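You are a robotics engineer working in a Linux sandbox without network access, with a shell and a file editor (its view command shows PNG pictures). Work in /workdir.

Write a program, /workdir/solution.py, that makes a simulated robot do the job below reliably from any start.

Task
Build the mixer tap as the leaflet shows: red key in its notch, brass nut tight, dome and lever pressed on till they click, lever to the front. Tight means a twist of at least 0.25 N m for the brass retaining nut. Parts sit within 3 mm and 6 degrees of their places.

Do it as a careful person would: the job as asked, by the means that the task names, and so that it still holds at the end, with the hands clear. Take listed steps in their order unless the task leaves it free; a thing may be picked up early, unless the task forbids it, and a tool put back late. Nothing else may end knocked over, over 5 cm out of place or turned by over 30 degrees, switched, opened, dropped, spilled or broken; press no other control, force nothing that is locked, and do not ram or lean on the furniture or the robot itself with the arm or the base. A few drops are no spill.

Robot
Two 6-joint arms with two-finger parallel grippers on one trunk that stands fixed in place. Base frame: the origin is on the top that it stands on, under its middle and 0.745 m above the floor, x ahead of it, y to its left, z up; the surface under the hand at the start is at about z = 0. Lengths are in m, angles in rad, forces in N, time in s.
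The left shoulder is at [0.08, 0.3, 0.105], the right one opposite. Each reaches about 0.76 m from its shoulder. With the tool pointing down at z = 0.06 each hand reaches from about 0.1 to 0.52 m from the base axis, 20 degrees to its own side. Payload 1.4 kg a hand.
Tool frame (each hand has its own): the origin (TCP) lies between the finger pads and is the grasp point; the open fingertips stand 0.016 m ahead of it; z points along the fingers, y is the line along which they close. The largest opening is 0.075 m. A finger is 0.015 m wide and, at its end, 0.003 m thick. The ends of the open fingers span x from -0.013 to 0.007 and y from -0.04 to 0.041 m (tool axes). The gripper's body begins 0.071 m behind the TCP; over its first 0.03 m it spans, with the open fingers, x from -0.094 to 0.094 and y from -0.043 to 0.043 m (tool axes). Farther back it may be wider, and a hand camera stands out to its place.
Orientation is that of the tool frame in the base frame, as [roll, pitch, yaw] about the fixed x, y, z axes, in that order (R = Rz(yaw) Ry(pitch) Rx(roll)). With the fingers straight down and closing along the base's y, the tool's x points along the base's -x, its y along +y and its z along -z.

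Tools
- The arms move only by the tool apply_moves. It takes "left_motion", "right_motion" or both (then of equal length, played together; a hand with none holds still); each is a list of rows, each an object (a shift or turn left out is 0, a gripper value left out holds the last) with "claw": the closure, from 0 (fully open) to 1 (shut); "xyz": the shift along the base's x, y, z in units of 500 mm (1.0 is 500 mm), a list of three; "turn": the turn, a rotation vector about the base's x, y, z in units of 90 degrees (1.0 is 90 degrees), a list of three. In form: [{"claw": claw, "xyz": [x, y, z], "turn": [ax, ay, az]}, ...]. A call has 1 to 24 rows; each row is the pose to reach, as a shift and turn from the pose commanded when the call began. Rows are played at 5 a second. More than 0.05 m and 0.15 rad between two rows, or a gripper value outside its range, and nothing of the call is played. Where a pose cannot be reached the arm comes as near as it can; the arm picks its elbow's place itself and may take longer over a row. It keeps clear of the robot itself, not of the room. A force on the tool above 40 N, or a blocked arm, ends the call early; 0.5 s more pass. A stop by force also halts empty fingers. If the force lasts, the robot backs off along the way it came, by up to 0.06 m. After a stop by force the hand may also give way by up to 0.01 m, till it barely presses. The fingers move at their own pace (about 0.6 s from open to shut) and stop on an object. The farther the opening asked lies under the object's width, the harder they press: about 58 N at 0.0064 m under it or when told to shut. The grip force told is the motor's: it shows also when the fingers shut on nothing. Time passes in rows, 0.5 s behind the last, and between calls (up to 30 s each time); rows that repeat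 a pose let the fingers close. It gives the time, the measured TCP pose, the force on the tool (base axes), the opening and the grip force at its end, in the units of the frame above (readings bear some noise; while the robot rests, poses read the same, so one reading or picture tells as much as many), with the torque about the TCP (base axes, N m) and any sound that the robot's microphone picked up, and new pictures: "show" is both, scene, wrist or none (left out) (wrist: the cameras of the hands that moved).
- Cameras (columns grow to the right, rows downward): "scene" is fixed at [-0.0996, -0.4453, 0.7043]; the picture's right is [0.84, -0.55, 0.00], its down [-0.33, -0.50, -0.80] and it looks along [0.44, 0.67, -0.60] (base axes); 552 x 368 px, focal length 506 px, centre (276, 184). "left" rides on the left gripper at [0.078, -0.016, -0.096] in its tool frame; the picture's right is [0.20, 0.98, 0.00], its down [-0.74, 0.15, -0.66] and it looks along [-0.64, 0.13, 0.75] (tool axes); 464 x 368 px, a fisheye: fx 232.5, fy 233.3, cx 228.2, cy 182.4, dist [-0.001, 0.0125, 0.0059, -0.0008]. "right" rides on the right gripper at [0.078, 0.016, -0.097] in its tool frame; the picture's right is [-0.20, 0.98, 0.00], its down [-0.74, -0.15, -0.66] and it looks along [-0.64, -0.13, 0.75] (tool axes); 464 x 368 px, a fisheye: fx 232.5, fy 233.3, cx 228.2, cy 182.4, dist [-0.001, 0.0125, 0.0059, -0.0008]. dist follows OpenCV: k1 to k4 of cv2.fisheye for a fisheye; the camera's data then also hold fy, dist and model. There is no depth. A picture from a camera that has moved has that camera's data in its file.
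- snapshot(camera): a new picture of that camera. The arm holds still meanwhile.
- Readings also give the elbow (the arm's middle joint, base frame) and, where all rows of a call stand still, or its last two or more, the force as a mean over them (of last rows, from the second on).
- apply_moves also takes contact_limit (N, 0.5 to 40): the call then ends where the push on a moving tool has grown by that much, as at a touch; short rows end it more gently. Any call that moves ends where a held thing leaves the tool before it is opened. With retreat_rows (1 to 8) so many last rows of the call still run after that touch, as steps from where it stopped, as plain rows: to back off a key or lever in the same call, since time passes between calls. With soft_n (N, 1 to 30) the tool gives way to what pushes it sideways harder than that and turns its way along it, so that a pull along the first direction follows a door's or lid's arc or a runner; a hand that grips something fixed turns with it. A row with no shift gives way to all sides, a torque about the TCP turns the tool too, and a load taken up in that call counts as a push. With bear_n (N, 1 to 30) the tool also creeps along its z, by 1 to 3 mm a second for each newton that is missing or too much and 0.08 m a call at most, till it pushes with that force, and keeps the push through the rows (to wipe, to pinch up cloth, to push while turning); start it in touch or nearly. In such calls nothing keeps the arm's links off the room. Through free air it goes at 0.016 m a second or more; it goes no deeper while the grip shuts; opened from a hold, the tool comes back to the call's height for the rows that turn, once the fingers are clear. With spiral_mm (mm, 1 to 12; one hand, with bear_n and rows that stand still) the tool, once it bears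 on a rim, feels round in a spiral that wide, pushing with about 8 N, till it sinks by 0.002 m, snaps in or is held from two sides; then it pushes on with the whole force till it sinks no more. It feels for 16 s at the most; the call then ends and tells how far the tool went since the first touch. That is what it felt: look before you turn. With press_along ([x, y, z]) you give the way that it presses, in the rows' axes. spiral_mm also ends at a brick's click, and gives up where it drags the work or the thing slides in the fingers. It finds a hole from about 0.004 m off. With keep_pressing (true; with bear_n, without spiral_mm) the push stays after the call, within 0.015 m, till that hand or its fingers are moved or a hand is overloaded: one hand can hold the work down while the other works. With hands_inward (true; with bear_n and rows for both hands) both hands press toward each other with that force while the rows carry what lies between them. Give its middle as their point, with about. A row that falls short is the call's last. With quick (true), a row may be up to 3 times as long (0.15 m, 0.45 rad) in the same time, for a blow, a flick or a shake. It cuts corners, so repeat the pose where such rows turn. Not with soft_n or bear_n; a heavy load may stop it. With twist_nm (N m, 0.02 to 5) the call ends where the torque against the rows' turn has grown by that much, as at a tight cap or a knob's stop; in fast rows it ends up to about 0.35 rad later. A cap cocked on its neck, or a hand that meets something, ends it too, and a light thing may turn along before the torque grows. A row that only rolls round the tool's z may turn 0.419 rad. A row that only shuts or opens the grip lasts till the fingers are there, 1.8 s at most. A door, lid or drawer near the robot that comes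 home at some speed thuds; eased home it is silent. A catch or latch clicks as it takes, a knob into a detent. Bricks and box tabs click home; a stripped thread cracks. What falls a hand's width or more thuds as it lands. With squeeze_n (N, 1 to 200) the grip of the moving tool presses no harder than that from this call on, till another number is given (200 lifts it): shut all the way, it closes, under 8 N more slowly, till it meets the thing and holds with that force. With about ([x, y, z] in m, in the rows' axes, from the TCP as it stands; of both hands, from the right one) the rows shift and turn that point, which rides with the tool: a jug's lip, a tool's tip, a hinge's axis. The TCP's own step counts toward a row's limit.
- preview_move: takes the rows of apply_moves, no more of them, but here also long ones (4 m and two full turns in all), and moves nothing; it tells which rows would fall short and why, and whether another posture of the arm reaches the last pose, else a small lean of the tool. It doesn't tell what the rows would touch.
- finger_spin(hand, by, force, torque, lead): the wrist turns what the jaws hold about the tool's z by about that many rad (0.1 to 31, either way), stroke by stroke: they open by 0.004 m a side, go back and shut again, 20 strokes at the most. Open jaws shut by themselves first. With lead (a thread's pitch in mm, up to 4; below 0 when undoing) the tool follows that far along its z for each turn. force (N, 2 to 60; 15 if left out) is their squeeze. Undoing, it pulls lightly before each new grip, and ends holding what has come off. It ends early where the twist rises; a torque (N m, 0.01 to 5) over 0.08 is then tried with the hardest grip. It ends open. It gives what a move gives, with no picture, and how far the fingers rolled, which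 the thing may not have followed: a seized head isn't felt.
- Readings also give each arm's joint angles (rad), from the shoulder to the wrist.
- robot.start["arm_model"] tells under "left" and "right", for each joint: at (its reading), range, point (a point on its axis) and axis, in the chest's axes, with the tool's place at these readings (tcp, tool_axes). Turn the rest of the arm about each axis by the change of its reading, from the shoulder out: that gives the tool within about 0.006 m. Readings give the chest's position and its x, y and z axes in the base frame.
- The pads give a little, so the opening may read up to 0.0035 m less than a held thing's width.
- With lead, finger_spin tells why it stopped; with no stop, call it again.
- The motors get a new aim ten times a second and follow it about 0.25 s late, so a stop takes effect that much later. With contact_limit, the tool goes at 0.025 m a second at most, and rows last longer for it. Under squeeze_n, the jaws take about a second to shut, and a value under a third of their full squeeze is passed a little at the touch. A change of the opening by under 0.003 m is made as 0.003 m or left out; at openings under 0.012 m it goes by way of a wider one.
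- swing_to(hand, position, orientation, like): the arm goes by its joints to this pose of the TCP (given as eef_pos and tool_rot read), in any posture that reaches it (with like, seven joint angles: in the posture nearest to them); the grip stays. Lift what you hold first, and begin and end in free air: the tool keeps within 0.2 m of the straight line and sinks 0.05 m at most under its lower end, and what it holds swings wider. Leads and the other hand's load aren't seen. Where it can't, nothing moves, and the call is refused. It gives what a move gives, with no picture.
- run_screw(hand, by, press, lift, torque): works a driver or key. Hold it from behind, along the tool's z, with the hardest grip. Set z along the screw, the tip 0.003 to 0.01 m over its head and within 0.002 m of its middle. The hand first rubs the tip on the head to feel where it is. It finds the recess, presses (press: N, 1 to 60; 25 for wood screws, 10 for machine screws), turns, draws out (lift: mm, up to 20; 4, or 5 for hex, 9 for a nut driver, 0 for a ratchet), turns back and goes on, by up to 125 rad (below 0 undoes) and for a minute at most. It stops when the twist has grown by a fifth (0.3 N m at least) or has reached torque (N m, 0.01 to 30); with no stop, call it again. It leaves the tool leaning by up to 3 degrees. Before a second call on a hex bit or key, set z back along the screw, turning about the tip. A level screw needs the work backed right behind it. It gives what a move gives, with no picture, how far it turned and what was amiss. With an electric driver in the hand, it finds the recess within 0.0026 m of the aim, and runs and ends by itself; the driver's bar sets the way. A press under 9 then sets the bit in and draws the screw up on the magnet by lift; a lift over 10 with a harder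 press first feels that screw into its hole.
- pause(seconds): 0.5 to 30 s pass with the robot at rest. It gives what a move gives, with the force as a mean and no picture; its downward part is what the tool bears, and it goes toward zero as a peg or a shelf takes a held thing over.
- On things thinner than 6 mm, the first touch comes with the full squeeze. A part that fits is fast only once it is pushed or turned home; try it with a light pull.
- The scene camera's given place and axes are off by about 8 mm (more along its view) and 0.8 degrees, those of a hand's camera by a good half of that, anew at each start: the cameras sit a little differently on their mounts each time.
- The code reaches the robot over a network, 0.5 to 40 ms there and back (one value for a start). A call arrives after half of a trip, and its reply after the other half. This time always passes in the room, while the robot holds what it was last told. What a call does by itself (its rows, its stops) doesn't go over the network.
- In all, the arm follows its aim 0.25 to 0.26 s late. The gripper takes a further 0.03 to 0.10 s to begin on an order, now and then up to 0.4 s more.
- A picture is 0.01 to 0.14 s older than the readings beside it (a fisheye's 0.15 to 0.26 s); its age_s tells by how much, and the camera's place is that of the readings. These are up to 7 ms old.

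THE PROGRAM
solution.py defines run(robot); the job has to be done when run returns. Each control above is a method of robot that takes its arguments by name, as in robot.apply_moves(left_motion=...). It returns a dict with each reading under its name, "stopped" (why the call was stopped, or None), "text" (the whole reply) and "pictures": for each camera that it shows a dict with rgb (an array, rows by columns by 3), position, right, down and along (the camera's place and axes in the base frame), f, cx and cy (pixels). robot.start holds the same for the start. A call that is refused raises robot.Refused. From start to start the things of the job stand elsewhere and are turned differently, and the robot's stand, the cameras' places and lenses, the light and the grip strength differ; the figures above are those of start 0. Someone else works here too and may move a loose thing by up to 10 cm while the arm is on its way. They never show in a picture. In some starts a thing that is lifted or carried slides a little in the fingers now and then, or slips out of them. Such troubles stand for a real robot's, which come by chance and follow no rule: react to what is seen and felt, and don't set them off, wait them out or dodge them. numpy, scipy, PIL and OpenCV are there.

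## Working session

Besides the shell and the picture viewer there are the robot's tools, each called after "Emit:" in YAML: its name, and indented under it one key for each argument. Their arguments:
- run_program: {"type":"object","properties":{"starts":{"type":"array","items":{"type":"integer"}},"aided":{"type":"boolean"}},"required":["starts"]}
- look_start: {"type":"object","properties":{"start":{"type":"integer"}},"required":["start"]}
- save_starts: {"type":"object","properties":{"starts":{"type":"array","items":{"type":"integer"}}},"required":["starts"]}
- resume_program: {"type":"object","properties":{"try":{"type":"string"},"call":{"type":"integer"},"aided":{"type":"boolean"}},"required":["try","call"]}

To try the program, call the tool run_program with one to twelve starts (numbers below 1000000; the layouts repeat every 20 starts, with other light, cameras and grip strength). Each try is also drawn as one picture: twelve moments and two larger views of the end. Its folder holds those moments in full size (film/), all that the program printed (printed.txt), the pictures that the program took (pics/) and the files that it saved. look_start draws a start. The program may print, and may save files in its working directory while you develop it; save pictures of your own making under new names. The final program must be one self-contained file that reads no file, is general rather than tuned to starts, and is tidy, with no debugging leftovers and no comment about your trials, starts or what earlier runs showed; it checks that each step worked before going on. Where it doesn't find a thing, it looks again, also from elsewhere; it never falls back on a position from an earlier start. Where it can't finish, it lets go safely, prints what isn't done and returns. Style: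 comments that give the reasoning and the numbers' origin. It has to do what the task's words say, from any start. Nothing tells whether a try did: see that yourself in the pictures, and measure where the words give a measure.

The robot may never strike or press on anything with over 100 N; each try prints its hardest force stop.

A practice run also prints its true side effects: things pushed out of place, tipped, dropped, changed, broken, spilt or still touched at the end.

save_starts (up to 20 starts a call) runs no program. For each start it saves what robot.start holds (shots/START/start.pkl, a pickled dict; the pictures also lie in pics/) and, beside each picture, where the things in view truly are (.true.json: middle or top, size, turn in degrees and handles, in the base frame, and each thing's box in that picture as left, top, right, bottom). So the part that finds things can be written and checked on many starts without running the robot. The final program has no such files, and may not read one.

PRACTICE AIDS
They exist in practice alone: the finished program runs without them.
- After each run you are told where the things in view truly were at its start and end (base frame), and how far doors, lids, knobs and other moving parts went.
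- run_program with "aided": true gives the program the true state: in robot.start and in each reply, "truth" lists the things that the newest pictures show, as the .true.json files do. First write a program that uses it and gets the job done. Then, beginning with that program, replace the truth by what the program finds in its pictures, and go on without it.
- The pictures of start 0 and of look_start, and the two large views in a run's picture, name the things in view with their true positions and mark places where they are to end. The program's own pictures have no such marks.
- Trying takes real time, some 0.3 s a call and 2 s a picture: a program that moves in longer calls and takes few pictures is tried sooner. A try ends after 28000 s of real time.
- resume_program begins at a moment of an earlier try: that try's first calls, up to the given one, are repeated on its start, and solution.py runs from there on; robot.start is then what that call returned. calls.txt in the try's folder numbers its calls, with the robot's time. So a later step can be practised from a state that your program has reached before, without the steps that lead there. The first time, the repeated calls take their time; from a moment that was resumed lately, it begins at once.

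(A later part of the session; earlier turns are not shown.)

```bash
cd /workdir && cat src/60_survey.py src/65_find.py
```

```text
# ---------------------------------------------------------------- looking round

# Postures of the left arm that keep the hand above 0.19 m, over the tallest
# part, and together show the whole board from several sides. The first is also
# where an idle arm waits, well off to its own side.
SURVEY = np.array([[0.69, -0.04, -0.13, -0.14, -0.28, -1.7], [-0.87, 0.08, -0.21, -0.18, 0.29, 0.61],
                   [-0.32, 0.21, -0.18, -0.6, -1.19, 1.28], [-0.11, 0.56, -0.73, -0.3, -0.95, 1.67],
                   [0.0, -0.1, -0.95, -0.13, -1.08, 1.29], [0.34, -0.16, -0.23, -0.22, 0.26, 1.66]])
MIRROR = np.array([-1, 1, 1, 1, -1, -1])
# While it is not known what stands where, the hands keep out of this layer.
UNKNOWN = [([Block((-500, -900, -100), (900, 900, 150))], np.eye(4))]
CLEAR_SIGHT = unit(np.array([-0.3, 0, 0.95]))       # tool axes; from the camera past the fingertips


def postures(hand):
    return SURVEY * (MIRROR if hand.side == "right" else 1)


def rise(rig, hand, lift, step=0.015):
    """Take the TCP straight up. As far as the arm needs it, the fingers tip outward and the hand draws in."""
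    start = rig.tool(hand)
    out = unit((start[:3, 3] - hand.foot) * [1, 1, 0])
    dodges = np.array([np.r_[-back * out, np.cross(out, UP) * tip] for back in np.linspace(0, step, 6) for tip in np.linspace(0, 0.12, 9)])
    straightest = min(STRETCHED, rig.joints(hand)[2] - JOINT_MARGIN)
    path, dodged = [], np.zeros(6)
    for height in np.linspace(0, lift, int(lift / step) + 2)[1:]:
        joints = hand.joints_to_reach(np.array([moved(start, dodged + dodge + np.r_[height * UP, 0, 0, 0]) for dodge in dodges]))
        best = np.argmax(np.minimum(joint_room(joints, straightest), JOINT_MARGIN))
        if joint_room(joints[best]) > -0.05:
            dodged = dodged + dodges[best]
            path.append(joints[best])
    if path:
        rig.play(hand, path)


def retire(rig, hand, things):
    """Take an empty hand up and out of the way."""
    if np.abs(rig.joints(hand) - postures(hand)[0]).max() > 0.15:
        if rig.tool(hand)[2, 3] < 0.2:
            rise(rig, hand, 0.2 - rig.tool(hand)[2, 3])
        rig.travel(hand, postures(hand)[0], things)


def survey(rig, hands, things):
    """Pictures of the whole board from the cameras of these empty hands."""
    views = []
    for hand in hands:
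        retire(rig, hand, things)
    for hand in hands:
        rig.jaws(hand, OPEN)
        for joints in np.roll(postures(hand), -1, 0):
            if rig.room(hand, joints, things).min() > 0.01:
                rig.travel(hand, joints, things)
                views.append(rig.look(hand))
    return views


def look_from_elsewhere(rig, hands, point, views, things, within):
    """A picture of a point from within a distance, and from a side from which these views do not show it.

    None if no hand can take one.
    """
    known = np.array([unit(view.eye - point) for view in views
                      if view.shows(view.project(point)) and length(view.eye - point) < within] + [-UP])
    best = (-np.inf, None, None)
    for hand in hands:
        heading, lean, roll, distance = rig.rng.uniform((-np.pi, 0, -0.6, 0.17), (np.pi, 1.2, 0.6, within), (2000, 4)).T
        turned = leaning(heading, lean) @ turn(0, roll)
        sight = carry(turned, CLEAR_SIGHT)
        joints = hand.joints_to_reach(pose_of(point - distance[:, None] * sight - carry(turned, hand.mount[:3, 3])) @ turned)
        # A turn of 30 degrees from every known side is worth going 0.1 m farther off.
        worth = np.minimum(np.arccos((-sight @ known.T).max(1)), 1) - 5 * distance
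        some = np.flatnonzero(joint_room(joints, STRETCHED) > JOINT_MARGIN + 0.03)
        if len(some):
            some = some[rig.room(hand, joints[some], things).min(-1) > 0.025]
        if len(some) and worth[some].max() > best[0]:
            best = (worth[some].max(), hand, joints[some[worth[some].argmax()]])
    _, hand, joints = best
    if hand is not None:
        rig.travel(hand, joints, things)
        view = rig.look(hand)
        retire(rig, hand, things)
        return view


# ---------------------------------------------------------------- what is where

def seat_of(part, yaw=0.0):
    """A part's pose on the tap when it is home. The tube's weight tips the spout within its play."""
    droop = shift(0, 0.6 * MM, 0.5 * MM) @ turn(0, 1.4 * DEG) if part is SPOUT else np.eye(4)
    return shift(z=part.seat) @ turn(2, yaw) @ droop


class Bench:
    """The poses of the board, the tap and the loose parts, and of the fitted parts on the tap."""

    def __init__(self):
        self.board = self.tap = None
        self.loose, self.fitted = {}, {}
        self.lost = set(PARTS)      # the parts that the last search did not find
        self.dropped = set()        # and those that have left a hand, and may lie any way up
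        self.first_views, self.first_places = [], []

    def tap_shape(self, but=None):
        return SLAB + BODY + [solid for part, seat in self.fitted.items() if part is not but for solid in placed(part.shape, seat)]

    def leaflet(self):
        """The leaflet counts as standing right behind the board, unless a part has rolled farther than that."""
        depths = [clearance([(LEAFLET, self.board)], carry(pose, part.skin), 0) for part, pose in self.loose.items()]
        return LEAFLET, self.board @ shift(-1.1 * min(depths + [0]))

    def fixtures(self):
        return [(ROOM, np.eye(4)), (KIT, self.board), self.leaflet()]

    def others(self, but):
        return [(part.shape, pose) for part, pose in self.loose.items() if part is not but]

    def things(self, but=None):
        return self.fixtures() + [(self.tap_shape(but), self.tap)] + self.others(but)

    def with_spout(self, yaw):
        """The bench as it will be with the spout on the tap at this yaw."""
        later = copy.copy(self)
        later.fitted = {**self.fitted, SPOUT: seat_of(SPOUT, yaw)}
        return later

    def over_tap(self, pose):
        """Whether a pose is near the tap's axis, so that a part there is on the tap or above it."""
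        return length((inverse(self.tap) @ pose)[:2, 3]) < 0.025

    def forget(self, part):
        """Strike a part off. Returns its pose, if it had one."""
        return self.tap @ self.fitted.pop(part) if part in self.fitted else self.loose.pop(part, None)

    def note(self, part, pose):
        """File a part's measured pose. It counts as loose unless it is square on the tap and far enough down."""
        self.forget(part)
        own = inverse(self.tap) @ pose
        square = self.over_tap(pose) and lean_of(own) < 6 * DEG and (part not in (CARTRIDGE, LEVER) or abs(yaw_of(own)) < 8 * DEG)
        if not square or own[2, 3] > part.caught:
            self.loose[part] = pose
        elif part is SPOUT:
            self.fitted[part] = seat_of(part, yaw_of(own))
        else:
            self.fitted[part] = shift(z=max(own[2, 3], part.seat)) @ turn(2, yaw_of(own) * (part is LEVER))

    def floor_at(self, points):
        """The height of the table, board, mat or slab under points (x, y)."""
        heights = np.zeros(np.shape(points)[:-1])
        for (block,), pose in ((BOARD, self.board), (MAT, self.board), (SLAB, self.tap)):
            own = (points - pose[:2, 3]) @ pose[:2, :2]
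            inside = ((own > block.low[:2]) & (own < block.high[:2])).all(-1)
            heights[inside] = pose[2, 3] + block.high[2]
        return heights


# ---------------------------------------------------------------- searching the pictures

# Of a thing's contours about half show as edges, and under a quarter where it is not.
SEEN, PLAIN = 0.28, 0.39
FALLEN = 40 * DEG   # a part that leans more is out of reach of its usual grasps
CELL = 1.5 * MM     # about what a pixel covers in the survey's pictures
BALL = unit(np.array([corner for corner in itertools.product((-1.0, 0, 1), repeat=3) if any(corner)]))


def level_grid(centre, half, cell):
    """Points of a level rectangle, so many cells to either side of a centre."""
    steps = [np.arange(-count, count + 1) * cell for count in half]
    return centre + np.stack(np.broadcast_arrays(steps[0][:, None], steps[1], 0.0), -1)


def edge_field(view, grid):
    """The edges that a view shows on a grid, as complex numbers: strength (0 to 1) and twice the direction."""
    pixels = view.project(grid)
    tones = sample(view.tones, pixels)
    slopes = (cv2.Sobel(tones, cv2.CV_32F, 0, 1) + 1j * cv2.Sobel(tones, cv2.CV_32F, 1, 0)) / 8
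    field = (slopes ** 2).sum(-1) / ((np.abs(slopes) ** 2).sum(-1) + (0.035 * (tones[..., 0] + 25)) ** 2)
    shown = cv2.erode(view.shows(pixels).astype(np.uint8), np.ones((3, 3), np.uint8))
    real, imaginary = (cv2.GaussianBlur(-part * shown, (0, 0), 1) for part in (field.real, field.imag))
    return real + 1j * imaginary, shown


def votes(field, places, directions, reach):
    """How well a field's edges bear out contour points (cells from its middle), for each shift within reach."""
    windows = np.lib.stride_tricks.sliding_window_view(field, tuple(2 * np.array(reach) + 1))
    last = np.array(windows.shape[:2]) - 1
    cells = np.clip(np.rint(places + last / 2), 0, last).astype(int)
    weights = (unit(directions) @ [1, -1j]).astype(np.complex64) ** 2
    return np.tensordot(weights, windows[cells[:, 0], cells[:, 1]], 1).real / max(len(cells), 1)


def find_plate(views, block, height, yaws):
    """The pose of a block that lies flat somewhere in front of the robot, from the edges of its top."""
    centre, cell, reach = np.array([0.34, 0, height]), 2 * CELL, (70, 130)
    middle, half = (block.high + block.low) / 2, (block.high - block.low) / 2
    extent = np.abs(carry(turn(2, yaws), np.array([half, half * [1, -1, 1]])))[..., :2].max((0, 1))
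    fields, shown = zip(*(edge_field(view, level_grid(centre, reach + np.ceil(extent / cell), cell)) for view in views))
    field = np.sum(fields, 0) / (np.sum(shown, 0, np.float32) + 1)
    points, directions = block.contours(None, 0.01)
    top = points[:, 2] == block.high[2]
    scores = np.array([votes(field, carry(spin, points[top] - middle)[:, :2] / cell, carry(spin, directions[top])[:, :2], reach)
                       for spin in turn(2, yaws)])
    k, i, j = np.unravel_index(scores.argmax(), scores.shape)
    return pose_of(level_grid(centre, reach, cell)[i, j]) @ turn(2, yaws[k]) @ shift(-middle[0], -middle[1], -block.high[2])


def fit_tap(bench, views, guess):
    return fit_shape(best_views(views, guess[:3, 3])[:4], bench.tap_shape(SPOUT), guess, [3 * MM, 3 * MM, MM, 0, 0, DEG])


def find_tap(bench, views):
    """The tap's pose, and how much of it shows. Of the slab's two long sides, the body stands at the back."""
    slab = SLAB[0]
    plate = find_plate(views, slab, RIM_Z + slab.high[2], np.arange(0, 180, 1.5) * DEG)
    guesses = [plate, plate @ shift(y=slab.low[1] + slab.high[1]) @ turn(2, np.pi)]
    return max((fit_tap(bench, views, guess) for guess in guesses), key=support_of)


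def fit_spout(bench, views):
    """The fitted spout's pose on the tap, and how much of its tube shows there. It may have swung round."""
    def fit(yaw):
        pose, support = fit_shape(views, SPOUT.limb, bench.tap @ seat_of(SPOUT, yaw), [0.3 * MM, 0.3 * MM, MM, 0.7 * DEG, 0, 3 * DEG],
                                  [(bench.tap_shape(SPOUT), bench.tap)])
        return seat_of(SPOUT, yaw_of(inverse(bench.tap) @ pose)), support

    last = yaw_of(bench.fitted[SPOUT])
    near = fit(last)
    return near if near[1] > PLAIN else max(map(fit, last + np.arange(-90, 91, 6) * DEG), key=support_of)


def best_views(views, point, things=()):
    """The views in the order of how well they show a point: near, steep and unhidden ones first."""
    def rank(view):
        away = view.eye - point
        sight = point + np.linspace(0.03, 0.25, 23)[:, None] * unit(away)
        return length(away) ** 2 / max(away[2], MM) + 2 * (not view.shows(view.project(point))) + 2 * (clearance(things, sight, 0.01) < 0)

    return sorted(views, key=rank)


@functools.lru_cache(None)
def outline_from(part, direction):
    return seen_contours(part.shape, 0.3 * unit(np.array(direction, float)) + 0.02 * UP, 4 * MM)


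def changes(view, before):
    """How much a view differs from an earlier one from the same posture (0 to 1), and where both show the room."""
    own = np.moveaxis(np.indices(view.clear.shape)[::-1], 0, -1)
    pixels = before.project(view.on_level(own, BOARD_Z))
    both = view.shows(own) & before.shows(pixels)
    new, old = (np.log(cv2.GaussianBlur(rgb.astype(np.float32), (0, 0), 0.8) + 20) for rgb in (view.rgb, sample(before.rgb, pixels)))
    # The exposure differs, edges may lie a pixel apart, and grain makes up to 4 per cent.
    old += np.median((new - old)[both], 0)
    beyond = np.maximum(new - cv2.dilate(old, None), cv2.erode(old, None) - new).max(-1)
    return np.dstack([np.clip((cv2.morphologyEx(beyond, cv2.MORPH_CLOSE, None) - 0.04) / 0.12, 0, 1) * both, both])


class Newness:
    """For each cell of the space over the table, the share of the views that show something new in it."""

    CELL, CORNER, SIZE = 5 * MM, np.array([0.05, -0.7, 0.002]), (130, 280, 22)

    def __init__(self, bench, views):
        self.grid = self.CORNER + np.moveaxis(np.indices(self.SIZE), 0, -1) * self.CELL
        self.floor = bench.floor_at(self.grid[:, :, 0, :2])
        sums = np.zeros(self.SIZE + (2,)) + (0.2, 1)
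        for view in views:
            for before in [before for before in bench.first_views if length(gap(before.pose, view.pose)) < 0.06][:1]:
                nearness = np.minimum(0.4 / length(self.grid - view.eye), 1)
                sums += sample(changes(view, before), view.project(self.grid)) * nearness[..., None] ** 2
        self.share = sums[..., 0] / sums[..., 1] * (self.grid[..., 2] > self.floor[..., None] - self.CELL)
        # Where a part was at first has changed anyhow, and where one is now there is no room.
        self.discount(bench.first_places, 6 * MM, 0.7)
        self.discount([(bench.tap_shape(), bench.tap)] + bench.others(None), 0, 0)

    def discount(self, things, margin, factor):
        some = self.share > 0.2
        self.share[some] *= np.where(clearance(things, self.grid[some][:, None], 0) < margin, factor, 1)

    def rest(self, part, poses):
        """These poses, let down till the part touches the floor, and how likely each is."""
        def cells(points):
            return np.moveaxis(np.clip(np.rint((points - self.CORNER) / self.CELL), 0, np.array(self.SIZE) - 1).astype(int), -1, 0)

        points = carry(poses, part.skin)
        heights = points[..., 2] - self.floor[tuple(cells(points)[:2])]
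        poses = shift(z=-heights.min(1)) @ poses
        # Things come to lie low: 10 mm more cost as much as 3 per cent less newness.
        return poses, self.share[tuple(cells(carry(poses, part.skin)))].mean(1) - 3 * (heights.mean(1) - heights.min(1))

    def guesses(self, part, rng):
        """Poses that fill new space, the likeliest first, and how likely each is: random ones, bettered step by step."""
        weights, found = self.share.ravel() ** 6, []
        for _ in range(5):
            spots = self.grid.reshape(-1, 3)[rng.choice(len(weights), 10000, p=weights / weights.sum())]
            turned = pose_of(spots, Rotation.random(len(spots), rng).as_matrix())
            poses, scores = self.rest(part, turned @ pose_of(-rng.choice(part.skin, len(spots))))
            found.append(poses[np.argsort(-scores)[:200]])
        poses, scores = self.rest(part, np.vstack(found))
        for step in np.geomspace(8 * MM, 2 * MM, 60):
            slides, tilts = rng.normal(size=(2, len(poses), 3)) * step
            nudges = pose_of(slides, Rotation.from_rotvec(tilts / length(part.skin - part.middle[:3, 3]).max()).as_matrix())
            trials, new = self.rest(part, poses @ part.middle @ nudges @ inverse(part.middle))
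            poses[new > scores], scores = trials[new > scores], np.maximum(new, scores)
        return poses[np.argsort(-scores)], -np.sort(-scores)


def distinct(part, poses, apart, count):
    """The indices of the first so many poses that lie apart from each other."""
    places, kept = carry(poses, np.array([0 * UP, 0.03 * UP, part.middle[:3, 3] * 2])), []
    for k, place in enumerate(places):
        if len(kept) < count and (length(places[kept] - place).max(-1) > apart).all():
            kept.append(k)
    return kept


class Search:
    """Looks for a part in a set of views, by the edges that these show on the level of its middle."""

    CENTRE, HALF = np.array([0.35, 0, 0]), (300, 560)

    def __init__(self, bench, views, part):
        self.bench, self.views, self.part = bench, views, part
        self.tap = [(bench.tap_shape(part), bench.tap)]
        self.level = BOARD_Z + part.bulk[:, 2].mean()
        self.grid = level_grid(self.CENTRE + self.level * UP, self.HALF, CELL)

    def cells(self, view, points):
        """Where the view's rays through points meet the level, in cells from the grid's middle."""
        rays = points - view.eye
        return (view.eye + rays * (self.level - view.eye[2]) / rays[..., 2:] - self.CENTRE)[..., :2] / CELL

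    def fields(self):
        """Each view's edges and where it shows the level, without those of the other loose parts."""
        fields = {}
        for view in self.views:
            field, shown = edge_field(view, self.grid)
            for other, pose in self.bench.loose.items():
                for centre, radius in zip(carry(pose, other.bulk[:, :3]), other.bulk[:, 3]) if other is not self.part else ():
                    rim = self.cells(view, centre + radius * BALL) + self.HALF
                    cv2.fillConvexPoly(shown, cv2.convexHull(np.clip(rim[:, ::-1], -1e4, 1e4).astype(np.int32)), 0)
            fields[view] = field * shown, shown
        return fields

    def spots(self):
        """The places on the floor within reach where most views show more edges than round about."""
        bench, grid, spots = self.bench, self.grid[::3, ::3], []
        maps = [np.ma.array(cv2.GaussianBlur(np.abs(field) ** 2, (0, 0), 6)[::3, ::3],
                            mask=(shown[::3, ::3] == 0) | (length(grid - view.eye) > 0.6)) for view, (field, shown) in self.fields.items()]
        busy = np.ma.median(np.ma.array(maps), 0).filled(0).astype(np.float32)
        busy -= 0.5 * cv2.GaussianBlur(busy, (0, 0), 10)
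        busy[(length(np.abs(grid[..., :2]) - (0.06, 0.3)) > 0.55) | (grid[..., 0] < 0.1)] = -1
        busy[clearance([(ROOM, shift()), (LEAFLET, bench.board)], grid[..., None, :], 0.005) < 0] = -1
        for _ in range(170):
            spots.append(grid[np.unravel_index(busy.argmax(), busy.shape)][:2])
            busy[np.abs(grid[..., :2] - spots[-1]).max(-1) < 0.022] = -1
        return np.column_stack([spots, bench.floor_at(np.array(spots))])

    def best_near(self, poses, reach):
        """Of these poses, each shifted on the level within reach, the one that the edges bear out best."""
        scores = np.zeros((len(poses), 2 * reach + 1, 2 * reach + 1))
        # The three best views decide; the next two settle ties.
        for weight, view in zip((1, 1, 1, 0.5, 0.5), best_views(self.views, poses[0, :3, 3] + 0.02 * UP, self.tap)):
            for score, pose, eye in zip(scores, poses, carry(inverse(poses), view.eye)):
                points, directions = outline_from(self.part, tuple(np.rint(4 * unit(eye - 0.02 * UP)).astype(int)))
                ends = self.cells(view, carry(pose, np.array([points, points + MM * directions])))
                score += weight * votes(self.fields[view][0], ends[0], ends[1] - ends[0], (reach, reach))
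        k, i, j = np.unravel_index(scores.argmax(), scores.shape)
        return scores.max(), shift((i - reach) * CELL, (j - reach) * CELL) @ poses[k]

    def guesses(self, stance):
        """The likeliest poses of the part in a stance on the floor."""
        part, poses = self.part, []
        # Yaws so close together that the part's far end moves by under 12 mm.
        yaws = np.linspace(0, 2 * np.pi, int(length(part.bulk[:, :2]).max() / (2 * MM)) + 1, endpoint=False)
        found = [self.best_near(pose_of(spot) @ turn(2, yaws) @ stance, 15) for spot in self.spots]
        for _, pose in sorted(found, key=lambda entry: -entry[0]):
            new = all(length(gap(pose, other) * [1, 1, 1, 0.02, 0.02, 0.02 * part.keyed]) > 0.008 for other in poses)
            if len(poses) < 5 and new and part_room(part, pose, [(BODY, self.bench.tap)]) > -0.012:
                poses.append(pose)
        return poses

    def verify(self, guess, tilt=0.0, tumbled=False):
        """How much of the part shows in the pose that fits best near a guess, and that pose."""
        part, pivot = self.part, shift()
        views = best_views(self.views, guess[:3, 3] + 0.02 * UP, self.tap)[:3]
        tilt = max(tilt, 3 * DEG * (part is SPOUT or lean_of(guess) > 2 * DEG))
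        doubt = [3 * MM, 3 * MM, (3 if tilt else 1.5) * MM, tilt, tilt, 2 * DEG * bool(part.limb)]
        if tumbled or lean_of(guess) > FALLEN:
            doubt, pivot = part.tumbled_doubt(3.5 * MM, 6 * DEG), part.middle
        pose, _ = fit_shape(views, part.shape, guess, doubt, self.tap, pivot=pivot)
        # Each view may be off by itself. A lone limb is no proof: one bar looks like another.
        shown = [np.mean([fit_shape([view], shape, pose, [1.5 * MM] * 3 + [0] * 3, self.tap)[1] for view in views])
                 for shape in [part.shape] + [part.core] * bool(part.limb)]
        return np.prod(shown) ** (1 / len(shown)), pose

    def standing(self):
        for stance in self.part.stances:
            yield [self.verify(guess) for guess in self.guesses(stance)]

    def tumbled(self):
        """The part in any pose, in the three largest patches of what has changed since the first survey."""
        part, rng = self.part, np.random.default_rng(0)
        newness = Newness(self.bench, self.views) if self.bench.first_views else None
        for _ in range(3 * bool(newness)):
            poses, scores = newness.guesses(part, rng)
            some = distinct(part, poses, 4 * MM, 300)
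            edges, near = map(np.array, zip(*(self.best_near(pose[None], 4) for pose in poses[some])))
            near = near[np.argsort(-edges - 2 * scores[some])]
            found = [self.verify(guess, tumbled=True) for guess in near[distinct(part, near, 8 * MM, 14)]]
            # Flat parts look much the same upside down, and what stands nearly upright is likely to stand quite so.
            pose = max(found, key=lambda entry: entry[0])[1]
            found += [self.verify(pose @ part.middle @ turn(1, angle) @ inverse(part.middle), tumbled=True) for angle in (0, np.pi)]
            support, pose = max(found, key=lambda entry: entry[0])
            level = self.verify(pose_of(pose[:3, 3]) @ turn(2, yaw_of(pose)))
            yield [level] if lean_of(pose) < 6 * DEG and level[0] > support - 0.04 else found
            newness.discount([(part.shape, poses[0])], 0.02, 0.3)

    def findings(self, last):
        """Lists of what verify gives: where the part was last, then in the places that are less and less likely."""
        bench, part = self.bench, self.part
        if last is not None:
            yield [self.verify(last)]
        if last is not None and bench.over_tap(last):
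            spin = turn(2, yaw_of(inverse(bench.tap) @ last))
            yield [self.verify(bench.tap @ shift(z=height) @ spin, tilt) for tilt in (DEG, 6 * DEG)
                   for height in np.arange(part.seat, part.entry + 7 * MM, 7 * MM)]
        for search in (self.tumbled, self.standing) if part in bench.dropped else (self.standing, self.tumbled):
            yield from search()

    def best(self, last):
        """How much of the part shows where it most likely is, and its pose there."""
        best = (0.0, last)
        for found in self.findings(last):
            best = max(found + [best], key=lambda entry: entry[0])
            if best[0] > PLAIN:
                break
        return best


def key_direction(views, pose):
    """The cartridge's pose, turned till its key lies where the views show red; and how red that is (0 to 1)."""
    poses = pose @ turn(2, np.arange(0, 360, 5) * DEG)
    places = np.array([(0, -20.5, 27), (0, -19.5, 32)]) * MM
    redness = []
    for view in best_views(views, carry(pose, places[0]))[:6]:
        grey, red, yellow = np.moveaxis(view.tones, -1, 0)
        # More red than green, and no more green than blue: brass and the board are out.
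        tint = cv2.GaussianBlur(np.clip(np.minimum(red, 1.5 * red - yellow) / (grey + 25) - 0.1, 0, 1), (0, 0), 1)
        fitted = fit_shape([view], CARTRIDGE.shape[-1:], pose, [1.5 * MM] * 3 + [0] * 3)[0] @ inverse(pose) @ poses
        eyes = unit(carry(inverse(poses), view.eye) - places[0])
        facing = np.column_stack([eyes[:, 1] < 0.1, (eyes[:, 1] < 0.35) & (eyes[:, 2] > 0)])
        pixels = view.project(carry(fitted, places))
        redness.append((sample(tint, pixels) * view.shows(pixels) * facing).max(1))
    redness = np.sum(redness, 0)
    return redness.max(), poses[redness.argmax()]
```

```bash
cd /workdir && cat src/30_parts.py && cat dev/lib.py
```

```text
# ---------------------------------------------------------------- the parts
# Sizes in mm, measured in close pictures. A part's origin is the middle of its
# underside and its front (tube, key, blade) points along -y. The tap's origin
# is the middle of the brass body's upper rim, its notch toward -y.

BOARD_Z = 9 * MM
RIM_Z = 144 * MM
SLAB = [Block((-125, -130.3, -133), (125, 39.7, -105), rounded=12)]
BODY = [Lathe([(0, -105), (28.4, -105, 1), (28.4, -102), (26.5, -100), (26.5, -77, 1), (20.8, -77, 1), (20.8, -15, 1),
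               (20.7, -0.4, 1), (18, -0.4, 1), (18, -35, 1), (0, -35)])]


GAPE = 19 * MM      # by so much the jaws are wider than a thing on their way to it


class Part:
    """A loose part: its shape, where the pads take it and how it goes onto the tap.

    width       across the place where the pads take it
    tip         height of the fingertips on it
    entry       height of its underside over the rim where it first can meet the tap
    snug        the same where it is past every edge that it could hang on
    caught      the same below which it only has to be pressed or screwed on
    seat        the same where it is home
    push        the most force (N) that it is pressed with
    waist       a round place (pose, with z along it, and width) to take it by when it has fallen over
    bulk        balls (x, y, z, radius) that cover it
    limb        the solids that stick out of it and that the fingers must miss
    crown       opening and height at which fingertips can press on it from above
    stances     its poses on level ground, the usual one first
    """

    def __init__(self, name, core, width, tip, entry, snug, caught, seat, push, waist, bulk, limb=(), crown=None, stances=(shift(),)):
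        self.name, self.core, self.limb, self.shape = name, core, list(limb), core + list(limb)
        self.push, self.stances = push, np.array(stances)
        self.width, self.tip, self.entry, self.snug, self.caught, self.seat = np.array([width, tip, entry, snug, caught, seat]) * MM
        self.waist, self.waist_width = waist[0], waist[1] * MM
        self.gape = self.width + GAPE
        self.bulk = np.array(bulk) * MM
        self.crown = None if crown is None else np.array(crown) * MM
        self.keyed = len(self.shape) > 1

    def skin(self):
        """Points spread evenly over its surface."""
        centres, radii = self.bulk[:, :3], self.bulk[:, 3:]
        points = np.random.default_rng(0).uniform((centres - radii).min(0), (centres + radii).max(0), (30000, 3))
        points = points[np.abs(distance_to(self.shape, points)) < 0.7 * MM]
        chosen = [0]
        for _ in range(90):
            chosen.append(length(points[:, None] - points[chosen]).min(1).argmax())
        return points[chosen]

    @property
    def middle(self):
        return pose_of((self.skin.min(0) + self.skin.max(0)) / 2 * [0, bool(self.limb), 1])

    def tumbled_doubt(self, slide, tilt):
        """Doubts about its middle when it may lie any way: a limb's far end is no less sure than the rest."""
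        swing = min(tilt, slide / length(self.skin - self.middle[:3, 3]).max())
        return [slide] * 3 + ([swing, tilt, swing] if self.limb else [tilt, tilt, 0])


SPOUT = Part("spout", [Lathe([(21.45, 0, 1), (25.6, 0, 1), (25.6, 59.5, 1), (21.45, 59.5, 1)])],
             width=51, tip=14, entry=0, snug=-66, caught=-69, seat=-74.5, push=10,
             waist=(shift(0, -65 * MM, 44.7 * MM) @ turn(0, 67.5 * DEG), 18),
             bulk=[(0, 0, 18, 29), (0, 0, 40, 29), (0, -178, 58, 13), (0, -172, 79, 13)]
             + [(0, -y, 16 + 0.42 * y, 12) for y in range(40, 160, 16)],
             limb=[rod((0, -27, 29), (0, -155, 82), 9), rod((0, -178, 80), (0, -178, 52), 9)],
             # Its tube tips it over onto the outlet, unless it stands on its rests.
             stances=[shift(0, 16 * MM, 7 * MM) @ turn(0, 16 * DEG), shift()])
# Taken by the flats of its stem, so that the jaws themselves set the key's direction.
CARTRIDGE = Part("cartridge", [Block((-4, -4.9, 49), (4, 4.9, 66.4)), Block((-2.8, -20.5, 22.3), (2.8, -17, 32.8)),
                               Lathe([(0, 0), (17.1, 0, 1), (17.6, 10.4, 1), (17.6, 34, 1), (11.3, 34, 1), (11.3, 49.2, 1), (0, 49.2)])],
                 width=9, tip=52, entry=0, snug=-8, caught=-24.5, seat=-35, push=26, crown=(0, 66.4),
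                 waist=(shift(z=13 * MM), 35), bulk=[(0, 0, 17, 23), (0, 0, 50, 17)])
NUT = Part("nut", [Lathe([(21.3, 0, 1), (23.7, 0, 1), (23.7, 13.2, 1), (11.8, 13.2, 1), (11.8, 10.2, 1), (21.3, 10.2)])],
           width=48, tip=2.5, entry=22, snug=-0.5, caught=-1, seat=-10, push=6, waist=(shift(z=3 * MM), 48),
           bulk=[(x, y, 8, 13) for x in (-10, 10) for y in (-10, 10)])
DOME = Part("dome", [Lathe([(24.8, 0, 1), (27.6, 0, 1), (27.6, 15), (27.2, 18.5), (25.7, 22), (22.4, 25), (18, 26.8),
                            (12.5, 27.9, 1), (12.5, 19.7, 1), (24.8, 17)])],
            width=55, tip=3, entry=14, snug=-5, caught=-3, seat=-15, push=25, crown=(32, 26.5), waist=(shift(z=8 * MM), 55),
            bulk=[(x, y, 15, 17) for x in (-10, 10) for y in (-10, 10)])
# Chrome walls mirror the board and hardly show; the two dots and the blade's flat top do.
BLADE = shift(0, -20 * MM, 21.6 * MM) @ turn(0, -0.073)
LEVER = Part("lever", [Lathe([(0, 0), (20.3, 0, 1), (20.3, 18), (19.5, 23), (14, 24.9), (7, 25.7), (0, 26)])]
             + [Lathe([(0, 25), (2.45, 25), (2.45, 26, 1), (0, 26)], shift(x * MM)) for x in (-5.15, 5.15)],
             width=40, tip=4, entry=32, snug=24, caught=26, seat=18, push=25, crown=(12, 26), waist=(shift(z=9 * MM), 40),
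             bulk=[(0, 0, 16, 21)] + [(0, -y, 20 + 0.075 * y, 11) for y in range(30, 100, 13)],
             limb=[Block((-7.3, -80.3, -2.3), (7.3, 4.2, 2.3), BLADE), Block((-8.5, -81.5, -0.5), (8.5, 6, 0.5), BLADE)])
PARTS = [SPOUT, CARTRIDGE, NUT, DOME, LEVER]

# The kit board (origin: the middle of its top, x ahead) with its rests, and the
# leaflet that leans back just behind it.
BOARD = [Block((-155, -420, -9), (155, 420, 0))]
MAT = [Block((-115, -135, 0), (75, 135, 2))]
RESTS = [Lathe([(0, 0), (19.5, 0, 1), (19.5, 15, 1), (0, 15)], shift(60 * MM, 250 * MM)),
         Block((-76, 230, 0), (-64, 270, 55)), Block((-96, -230, 0), (-84, -190, 20))]
LEAFLET = [Block((0, -600, -50), (300, 600, 340), shift(162 * MM) @ turn(1, 25 * DEG))]
# The table, the camera's pole and the arms' own feet. Table and board count as 4 mm
# lower than they are, for fingertips may come that much nearer to them than to other things.
ROOM = [Block((-500, -900, -100), (900, 900, -4)), Block((-100, -50, 0), (50, 50, 700))] \
    + [Lathe([(0, 0), (70, 0), (70, 150), (0, 150)], shift(0.06, y)) for y in (-0.3, 0.3)]
KIT = placed(BOARD, shift(z=-4 * MM)) + RESTS
import glob,pickle,json,sys,time
sys.path.insert(0,'/workdir/dev')
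from mont import mont
for _f in sorted(glob.glob('/workdir/src/*.py')): exec(compile(open(_f).read(),_f,'exec'))
np.set_printoptions(precision=4,suppress=True,linewidth=170)
def L(run):
    return pickle.load(open(glob.glob('/workdir/runs/%03d*/log.pkl'%run)[0] if isinstance(run,int) else '/workdir/runs/%s/log.pkl'%run,'rb'))
def state(log,i):
    while 'left_eef_pos' not in log[i][2]: i-=1
    return log[i][2]
def read_pose(r,h): return pose_of(r[h+'_eef_pos'],Rotation.from_euler('xyz',r[h+'_tool_rot']).as_matrix())
def V(log,i,cam=None):
    d=log[i][2]['pictures']; cam=cam or list(d)[0]; v=View(d[cam])
    if cam!='scene':
        s=state(log,i); v.hand=cam; v.reading=read_pose(s,cam); v.tool=v.reading; v.opening=s[cam+'_gripper_width']; v.mount=inverse(v.reading)@v.pose
    return v
def gam(im,g=0.7): return (255*(im/255.)**g).astype(np.uint8)
def draw(v,pts=(),centre=None,half=None,out=400,g=0.7,rot=None):
    """pts: list of Nx3 base-frame arrays; upright crop about centre (+-half m) or the whole picture"""
    cols=[(0,255,0),(0,0,255),(255,128,0),(0,255,255),(255,0,255)]
    if centre is None:
        s=out/368; im=cv2.resize(gam(v.rgb[...,::-1],g),None,fx=s,fy=s,interpolation=cv2.INTER_CUBIC); f=lambda P:(v.project(P)+.5)*s-.5
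    else:
        T=np.array(centre,float); a=unit(T-v.eye); r=unit(np.cross(a,UP)); d=np.cross(a,r); res=2*half/out; D=length(T-v.eye)
        x,y=np.meshgrid((np.arange(out)-out/2)*res,(np.arange(out)-out/2)*res)
        im=gam(sample(v.rgb,v.project(T+x[...,None]*r+y[...,None]*d),cv2.INTER_CUBIC)[...,::-1],g).copy()
        f=lambda P:np.c_[(P-v.eye)@r,(P-v.eye)@d]/((P-v.eye)@a)[:,None]*D/res+out/2
    for k,P in enumerate(pts):
        if len(P):
            for u in f(np.asarray(P)):
                if np.abs(u).max()<5000: cv2.circle(im,(int(u[0]*16),int(u[1]*16)),12,cols[k%5],-1,cv2.LINE_AA,4)
    if centre is None and v.hand and rot is not False: im=cv2.rotate(im,cv2.ROTATE_180)
    return im
def outline(v,shape,pose,px=4,hiding=()):
    back=inverse(pose); e=carry(back,v.eye)
    return carry(pose,seen_contours(shape,e,px*length(e)/v.focal[0],[(o,back@p) for o,p in hiding])[0])
def start(s): return [('start',{},pickle.load(open('/workdir/shots/%d/start.pkl'%s,'rb')))]
def HV(log,i,hands,cam=None):
    v=V(log,i,cam); v.hand=hands[v.hand]; v.hand.place(v); v.i=i; return v
def calib(log,idx,st=None):
    hands={h:Hand(h,st or log[0][2]) for h in('left','right')}
    views=[HV(log,i,hands,h) for i in idx for h in (log[i][2].get('pictures') or {}) if h!='scene']
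    q=[hd.find_mount([v for v in views if v.hand is hd][:6]) for hd in hands.values()]
    return hands,views,q,calibrate(list(hands.values()),views)
NAMES={'granite offcut with the tap body':'tap','swivel spout':'spout','tap cartridge':'cartridge','brass retaining nut':'nut','chrome dome':'dome','tap lever':'lever','tap kit board':'board','mixer tap leaflet':'leaflet'}
def true_poses(things):
    o={}
    for t in things:
        n=NAMES.get(t['name']); c=np.array(t['centre']); Y=turn(2,t['yaw']*DEG)
        if n=='tap': o[n]=shift(c[0],c[1],t['foot_top_z'][1])@Y@shift(y=0.0453)
        elif n=='spout': o[n]=shift(*c)@Y@turn(0,t['tilt']*DEG)@shift(0,0.081,-0.0455)
        elif n=='board': o[n]=shift(c[0],c[1],0.009)@Y@turn(2,np.pi/2)
        elif n=='leaflet': o[n]=shift(c[0],c[1],0)@Y
        elif n: o[n]=shift(*c)@Y@shift(0,{'lever':.0405,'cartridge':.0015}.get(n,0),-{'lever':.0158,'cartridge':.0337,'nut':.007,'dome':.0142}[n])
    return o
def S(s):
    log=pickle.load(open(glob.glob('/workdir/runs/00[789]_start%d/log.pkl'%s)[0],'rb'))
    T={}
    for l in log: T.update(true_poses(l[2].get('truth',[])))
    return log,T
def SC(s,fresh=False):
    """calibrated survey of start s (cached poses)"""
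    import os
    log,T=S(s); idx=[i for i,l in enumerate(log) if l[2].get('pictures')]; f='/workdir/dev/cache/s%d.pkl'%s
    if fresh or not os.path.exists(f):
        hands,views,q,n=calib(log,idx); os.makedirs('/workdir/dev/cache',exist_ok=True)
        pickle.dump(({k:h.__dict__ for k,h in hands.items()},[v.pose for v in views],q,n),open(f,'wb'))
    hd,poses,q,n=pickle.load(open(f,'rb'))
    hands={k:Hand(k,log[0][2]) for k in hd}
    for k in hd: hands[k].__dict__.update(hd[k])
    views=[HV(log,i,hands,h) for i in idx for h in log[i][2]['pictures'] if h!='scene']
    for v,p in zip(views,poses): v.pose=p; v.tool=p@inverse(v.hand.mount)
    return hands,views,T,(q,n)
def ST(f):
    d=pickle.load(open('/workdir/runs/'+f,'rb')); hands={}
    for hd in d['hands']:
        h=Hand.__new__(Hand); h.__dict__.update(hd); hands[h.side]=h
    return hands,d
def mm(g): return (np.asarray(g)*np.repeat([1000,57.3],3)[:len(g)]).round(1)
def pics(log): return [i for i,l in enumerate(log) if l[2].get('pictures')]

BY={p.name:p for p in PARTS}
def bench_of(T):
    b=Bench(); b.board=T['board']; b.tap=T['tap']; b.loose={P:T[P.name] for P in PARTS}; return b
def HB(s):
    log,T=S(s); hd=pickle.load(open('/workdir/dev/cache/s%d.pkl'%s,'rb'))[0]
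    hands=[Hand(k,log[0][2]) for k in('left','right')]
    for h in hands: h.__dict__.update(hd[h.side])
    return hands,bench_of(T)
def R(run):
    """log, hands and the latest state of a run"""
    log=L(run); fs=sorted(glob.glob('/workdir/runs/%s/state*.pkl'%run),key=lambda f:int(f.split('state')[-1][:-4]))
    return log,ST(fs[0].split('runs/')[1])[0]
def TT(log,i):
    T={}
    for l in log[:i+1]: T.update(true_poses(l[2].get('truth',[])))
    return T
def RS(run):
    """calibrated first survey of a full run (cached)"""
    import os
    log=L(run); idx=pics(log)[:13]; f='/workdir/dev/cache/%s.pkl'%run
    if not os.path.exists(f):
        hands={h:Hand(h,log[0][2]) for h in('left','right')}
        views=[HV(log,i,hands,h) for i in idx for h in log[i][2]['pictures'] if h!='scene']
        q=[hd.find_mount([v for v in views if v.hand is hd]) for hd in hands.values()]; n=calibrate(list(hands.values()),views)
        pickle.dump(({k:h.__dict__ for k,h in hands.items()},[v.pose for v in views],q,n),open(f,'wb'))
    hd,poses,q,n=pickle.load(open(f,'rb'))
    hands={k:Hand(k,log[0][2]) for k in hd}
    for k in hd: hands[k].__dict__.update(hd[k])
    views=[HV(log,i,hands,h) for i in idx for h in log[i][2]['pictures'] if h!='scene']
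    for v,p in zip(views,poses): v.pose=p; v.tool=p@inverse(v.hand.mount)
    return hands,views,TT(log,idx[-1]),(q,n)
def SS_(s): return SC(int(s)) if str(s).isdigit() else RS(s)
```

```bash
cd /workdir && cat src/20_view.py
```

```text
# ---------------------------------------------------------------- pictures

class View:
    """A picture with the best known pose of its camera (axes: right, down, along)."""

    def __init__(self, picture):
        self.rgb = np.asarray(picture["rgb"])
        self.focal = np.array([picture["f"], picture.get("fy", picture["f"])])
        self.centre = np.array([picture["cx"], picture["cy"]])
        self.bend = np.r_[picture["dist"][::-1], 1] if picture.get("model") == "fisheye" else None
        u, _, v = np.linalg.svd(np.column_stack([picture[k] for k in ("right", "down", "along")]))
        self.pose = pose_of(picture["position"], u @ v)
        self.hand = self.reading = self.opening = self.tool = None

        # Brightness and two colour differences, doubled: brass and bare board
        # often differ in colour alone.
        red, green, blue = np.moveaxis(cv2.GaussianBlur(self.rgb.astype(np.float32), (0, 0), 0.6), -1, 0)
        grey = (red + green + blue) / 3
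        self.tones = np.dstack([grey, red - green, (red + green) / 2 - blue])
        self.in_frame = np.ones(grey.shape, np.uint8)
        if self.bend is not None:
            rows, columns = np.indices(grey.shape)
            self.in_frame[np.hypot(columns - self.centre[0], rows - self.centre[1]) > self.focal[0] * 1.02] = 0
        self.clear = self.in_frame

    @property
    def eye(self):
        return self.pose[:3, 3]

    def project(self, points):
        local = (np.asarray(points, float) - self.eye) @ self.pose[:3, :3]
        if self.bend is None:
            return self.centre + self.focal * local[..., :2] / np.maximum(local[..., 2:], 1e-6)
        across = length(local[..., :2]) + 1e-12
        angle = np.minimum(np.arctan2(across, local[..., 2]), 1.7)
        return self.centre + self.focal * local[..., :2] * (angle * np.polyval(self.bend, angle ** 2) / across)[..., None]

    def own_rays(self, pixels):
        """Unit rays through pixels, in the camera's axes."""
        flat = (np.asarray(pixels, float) - self.centre) / self.focal
        if self.bend is None:
            return unit(np.concatenate([flat, np.ones_like(flat[..., :1])], -1))
        seen = angle = length(flat)[..., None] + 1e-12
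        for _ in range(5):
            angle = seen / np.polyval(self.bend, angle ** 2)
        return np.concatenate([flat * np.sin(angle) / seen, np.cos(angle)], -1)

    def rays(self, pixels):
        return self.own_rays(pixels) @ self.pose[:3, :3].T

    def on_level(self, pixels, height):
        """Where the rays through pixels meet the level plane at this height."""
        rays = self.rays(pixels)
        return self.eye + rays * (height - self.eye[2]) / np.minimum(rays[..., 2:], -1e-3)

    def shows(self, pixels, mask=None):
        return sample(self.clear if mask is None else mask, pixels, cv2.INTER_NEAREST) > 0


def sample(image, pixels, how=cv2.INTER_LINEAR):
    """The image's values at an array of pixels; zero outside it."""
    flat = np.asarray(pixels, np.float32).reshape(-1, 2)
    count = len(flat)
    # cv2.remap wants a map with sides under 32768.
    grid = np.zeros((count // 1024 + 1, 1024, 2), np.float32)
    grid.reshape(-1, 2)[:count] = flat
    values = cv2.remap(image, grid, None, how)
    return values.reshape((-1,) + image.shape[2:])[:count].reshape(np.shape(pixels)[:-1] + image.shape[2:])


# ---------------------------------------------------------------- shapes
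# Every solid gives its contours as seen from an eye (points and directions)
# and tells how far points lie from it.

class Lathe:
    """A solid of revolution about z, from a closed anticlockwise profile.

    The profile's corners are (radius, height) in mm; those with a third
    entry are sharp and show as rings.
    """

    CELL, MARGIN = 0.25, 20

    def __init__(self, profile, pose=None):
        self.pose = np.eye(4) if pose is None else pose
        corners = np.array([corner[:2] for corner in profile], float)
        sharp = [len(corner) > 2 for corner in profile]
        self.rings = corners[sharp] * MM
        sides = np.roll(corners, -1, 0) - corners
        normals = unit(np.column_stack([sides[:, 1], -sides[:, 0]]))
        smooth = unit(normals + np.roll(normals, 1, 0))
        self.walls = []
        for k, side in enumerate(sides):
            following = (k + 1) % len(sides)
            first = normals[k] if sharp[k] else smooth[k]
            last = normals[k] if sharp[following] else smooth[following]
            if max(first[0], last[0]) > 0.05:
                part = np.linspace(0, 1, int(length(side) / 1.5) + 2)[:, None]
                self.walls.append(((corners[k] + part * side) * MM, unit(first + part * (last - first))))
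        self.low = corners[:, 1].min() - self.MARGIN
        cells = np.round((corners - [0, self.low]) / self.CELL).astype(np.int32)
        section = np.zeros(cells.max(0)[::-1] + int(self.MARGIN / self.CELL), np.uint8)
        cv2.fillPoly(section, [cells], 1)
        self.field = (cv2.distanceTransform(1 - section, cv2.DIST_L2, 5)
                      - cv2.distanceTransform(section, cv2.DIST_L2, 5)) * self.CELL * MM

    def contours(self, eye, spacing):
        points, directions = [np.zeros((0, 3))], [np.zeros((0, 3))]
        for radius, height in self.rings:
            angle = np.linspace(0, 2 * np.pi, max(8, int(2 * np.pi * radius / spacing)), endpoint=False)
            points.append(np.column_stack([radius * np.cos(angle), radius * np.sin(angle), np.full_like(angle, height)]))
            directions.append(np.column_stack([-np.sin(angle), np.cos(angle), 0 * angle]))
        away, bearing = np.hypot(eye[0], eye[1]) + 1e-9, np.arctan2(eye[1], eye[0])
        for places, normals in self.walls:
            # The outline is where the surface's normal is square to the line
            # of sight. Solve for the angle on a fine profile, then thin it out.
            fine = np.linspace(0, len(places) - 1, 12 * len(places))
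            r, h, nr, nh = (np.interp(fine, np.arange(len(places)), v) for v in (*places.T, *normals.T))
            cosine = (nr * r + nh * (h - eye[2])) / (np.maximum(nr, 1e-6) * away)
            r, h, nr, nh, cosine = (v[np.abs(cosine) <= 1] for v in (r, h, nr, nh, cosine))
            for hand in (-1, 1) if len(r) > 1 else ():
                angle = bearing + hand * np.arccos(cosine)
                point = np.column_stack([r * np.cos(angle), r * np.sin(angle), h])
                normal = np.column_stack([nr * np.cos(angle), nr * np.sin(angle), nh])
                direction = unit(np.cross(normal, point - eye))
                run = np.r_[0, np.cumsum(np.abs((np.diff(point, axis=0) * direction[1:]).sum(1)))]
                keep = np.unique(np.searchsorted(run, np.arange(spacing / 2, run[-1], spacing)))
                points.append(point[keep])
                directions.append(direction[keep])
        return np.vstack(points), np.vstack(directions)

    def distance(self, points):
        cells = np.stack([np.hypot(points[..., 0], points[..., 1]) / MM, points[..., 2] / MM - self.low], -1) / self.CELL
        within = np.clip(cells, 0, np.array(self.field.shape[::-1]) - 1)
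        return sample(self.field, within, cv2.INTER_NEAREST) + length(cells - within) * self.CELL * MM


class Block:
    """A box between two corners (mm); its edges stop short of rounded corners."""

    def __init__(self, low, high, pose=None, rounded=0.0):
        self.pose = np.eye(4) if pose is None else pose
        self.low, self.high, self.rounded = np.array(low) * MM, np.array(high) * MM, rounded * MM

    def contours(self, eye, spacing):
        points, directions = [], []
        for axis in range(2 if self.rounded else 3):
            first, last = self.low[axis] + self.rounded, self.high[axis] - self.rounded
            count = max(1, int(round((last - first) / spacing)))
            for sides in itertools.product((self.low, self.high), repeat=2):
                edge = np.empty((count, 3))
                edge[:, axis] = first + (np.arange(count) + 0.5) * (last - first) / count
                for side, other in zip(sides, ((axis + 1) % 3, (axis + 2) % 3)):
                    edge[:, other] = side[other]
                points.append(edge)
                directions.append(np.tile(np.eye(3)[axis], (count, 1)))
        return np.vstack(points), np.vstack(directions)

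    def distance(self, points):
        beyond = np.maximum(self.low - points, points - self.high)
        return length(np.maximum(beyond, 0)) + np.minimum(beyond.max(-1), 0)


def rod(start, end, radius):
    """A round bar between two points (mm) whose ends do not show."""
    start, end = np.array(start, float), np.array(end, float)
    along = unit(end - start)
    size = length(end - start)
    axes = np.column_stack([[1, 0, 0], np.cross(along, [1, 0, 0]), along])
    bar = Lathe([(0, 0), (radius, 0, 1), (radius, size, 1), (0, size)], pose_of(start * MM, axes))
    bar.rings = []
    return bar


def placed(shape, pose):
    """The same solids, moved to a pose."""
    solids = [copy.copy(solid) for solid in shape]
    for solid in solids:
        solid.pose = pose @ solid.pose
    return solids


def distance_to(shape, points):
    """How far points (in the shape's axes) lie from its solids; negative inside."""
    return np.min([solid.distance(carry(inverse(solid.pose), points)) for solid in shape], 0)


def seen_contours(shape, eye, spacing, hiding=()):
    """The contours of a list of solids that an eye can see, in the shape's axes.

    hiding lists other shapes, with their poses in these axes.
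    """
    points, directions = [], []
    for solid in shape:
        own, along = solid.contours(carry(inverse(solid.pose), eye), spacing)
        points.append(carry(solid.pose, own))
        directions.append(along @ solid.pose[:3, :3].T)
    points, directions = np.vstack(points), np.vstack(directions)
    # Step toward the eye: finely near by, where the walls are thin.
    steps = np.r_[np.arange(1, 60, 1.2), np.arange(60, 200, 4)] * MM
    sight = points[:, None] + unit(eye - points)[:, None] * np.minimum(steps, length(eye - points)[:, None])[..., None]
    hidden = distance_to(shape, sight).min(1) < -0.6 * MM
    for other, pose in hiding:
        hidden |= distance_to(other, carry(inverse(pose), sight)).min(1) < -0.6 * MM
    return points[~hidden], directions[~hidden]


# ---------------------------------------------------------------- fitting contours to edges

STEP_PX = 0.5


def across_contours(view, points, directions, place, mask=None):
    """The contour points that the view shows, their pixels, and the normals there."""
    pixels = view.project(place(points))
    along = view.project(place(points + directions * 1e-4)) - pixels
    keep = view.shows(pixels, mask) & (length(along) > 0.005)
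    return points[keep], pixels[keep], unit(along[keep])[:, ::-1] * [1, -1]


def edge_peaks(view, pixels, normals, reach, mask=None):
    """Edges across a contour: their offsets (px) and their strengths (0 to 1)."""
    offsets = np.arange(-reach - 1.5, reach + 1.51, STEP_PX)
    line = pixels[:, None] + normals[:, None] * offsets[:, None]
    along = np.column_stack([-normals[:, 1], normals[:, 0]])[:, None]
    strips = np.array([sample(view.tones, line + k * along) for k in (-2, -1, 0, 1, 2)])
    tones = strips.mean(0)
    across = length(tones[:, 2:] - tones[:, :-2])
    # An edge that runs the contour's way changes across it, not along it.
    lengthwise = length(strips[3:].mean(0) - strips[:2].mean(0))[:, 1:-1] / 3
    slope = np.maximum(across - 0.7 * lengthwise, 0) / (tones[:, 1:-1, 0] + 25)
    before, here, after = slope[:, :-2], slope[:, 1:-1], slope[:, 2:]
    peak = (here > before) & (here >= after) & view.shows(line[:, 2:-2], mask)
    fine = np.clip(0.5 * (before - after) / np.minimum(before - 2 * here + after, -1e-9), -0.5, 0.5)
    # Grain gives slopes of about 0.01, so 0.035 counts as half an edge.
    return offsets[2:-2] + fine * STEP_PX, peak * here ** 2 / (here ** 2 + 0.035 ** 2)


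def match_edges(offsets, strengths, slopes, centre, spread, rng, tolerance=0.6):
    """The parameters that lay contour points on edges, and how well each then lies.

    A point moves by slopes @ x pixels. The parameters are scaled so that their
    prior is a unit normal about centre; they are searched within spread of 0.
    """
    order = np.argsort(-strengths, 1)[:, :max(4, offsets.shape[1] // 7)]
    grid = np.arange(offsets.min() - 2, offsets.max() + 2, STEP_PX)
    offsets, strengths = np.take_along_axis(offsets, order, 1), np.take_along_axis(strengths, order, 1)
    rows = np.arange(len(slopes))
    x, scatter = np.zeros(len(centre)), np.eye(len(centre)) * spread ** 2
    widest = np.percentile(length(slopes), 75) * spread
    # Random search, narrowing as the edges are blurred less.
    for blur in np.geomspace(max(widest / 3, 0.8), 0.8, 6) if widest > 0.8 else ():
        table = (strengths[:, None] * np.exp(-0.5 * ((grid[:, None] - offsets[:, None]) / blur) ** 2)).max(2)
        trials = np.vstack([x, rng.multivariate_normal(x, scatter, 250 * len(x))])
        cells = np.clip(np.rint((trials @ slopes.T - grid[0]) / STEP_PX), 0, len(grid) - 1).astype(int)
        score = table[rows, cells].sum(1) - ((trials - centre) ** 2).sum(1)
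        best = trials[np.argsort(-score)[:10 * len(x)]]
        x, scatter = best[0], np.atleast_2d(np.cov(best.T)) * 1.5 + np.eye(len(x)) * 1e-4
    # Then least squares on the nearest edges. Neighbouring points share their
    # errors, so each counts as if it were good to only 1.5 px.
    for blur in np.geomspace(1.0, tolerance, 8):
        support = strengths * np.exp(-0.5 * ((offsets - (slopes @ x)[:, None]) / blur) ** 2)
        nearest = support.argmax(1)
        weighted = slopes.T * support[rows, nearest] / 1.5 ** 2
        x = np.linalg.solve(weighted @ slopes + np.eye(len(x)), weighted @ offsets[rows, nearest] + centre)
    return x, support[rows, nearest]


def fit_contours(views, contours, place, size, start=None, rounds=3, spread=1.0, whole_frame=False):
    """Fit size parameters (each with a unit normal prior) to the edges in views.

    contours(view, x) gives the points and directions to be matched, and
    place(view, x, points) puts such points into the base frame. Returns the
    parameters and the support (0 to 1) of each point, view by view.
    """
    rng = np.random.default_rng(0)
    x = np.zeros(size) if start is None else np.array(start, float)
    for _ in range(rounds):
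        seen = []
        for view in views:
            points, pixels, normals = across_contours(view, *contours(view, x), lambda p: place(view, x, p),
                                                      view.in_frame if whole_frame else None)
            slopes = np.column_stack([((view.project(place(view, x + 1e-3 * e, points)) - pixels) * normals).sum(1)
                                      for e in np.eye(size)]) / 1e-3
            seen.append((pixels, normals, slopes))
        slopes = np.vstack([entry[2] for entry in seen])
        if len(slopes) < 10:
            return x, [np.zeros(0) for _ in views]
        reach = np.ceil(np.clip(2.5 * spread * np.percentile(length(slopes), 90), 3, 40))
        peaks = [edge_peaks(view, pixels, normals, reach, view.in_frame if whole_frame else None)
                 for view, (pixels, normals, _) in zip(views, seen)]
        step, support = match_edges(*(np.vstack(part) for part in zip(*peaks)), slopes, -x, spread, rng)
        x = x + step
        spread *= 0.3
    return x, np.split(support, np.cumsum([len(entry[0]) for entry in seen])[:-1])


def support_of(fit):
    return fit[1]


def fit_shape(views, shape, guess, doubt, hiding=(), rider=None, pivot=np.eye(4), spacing_px=2.5):
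    """The pose of a shape near a guess, and the share of its contours that show.

    doubt gives how far off the guess may be: three shifts and three turns of
    the pivot (a pose in the shape's axes), zero for what is known. If the
    shape rides on something, rider(view) gives that thing's pose and the
    guess is relative to it.
    """
    basis = np.diag(doubt)[:, np.flatnonzero(doubt)]
    before, after = guess @ pivot, inverse(pivot)

    def pose_in(view, x):
        return (np.eye(4) if rider is None else rider(view)) @ before @ twist(basis @ x) @ after

    def contours(view, x):
        back = inverse(pose_in(view, x))
        eye = carry(back, view.eye)
        return seen_contours(shape, eye, spacing_px * length(eye) / view.focal[0],
                             [(other, back @ pose) for other, pose in hiding])

    x, support = fit_contours(views, contours, lambda view, x, points: carry(pose_in(view, x), points),
                              basis.shape[1])
    support = np.concatenate(support)
    return before @ twist(basis @ x) @ after, support.sum() / max(len(support), 30)
```

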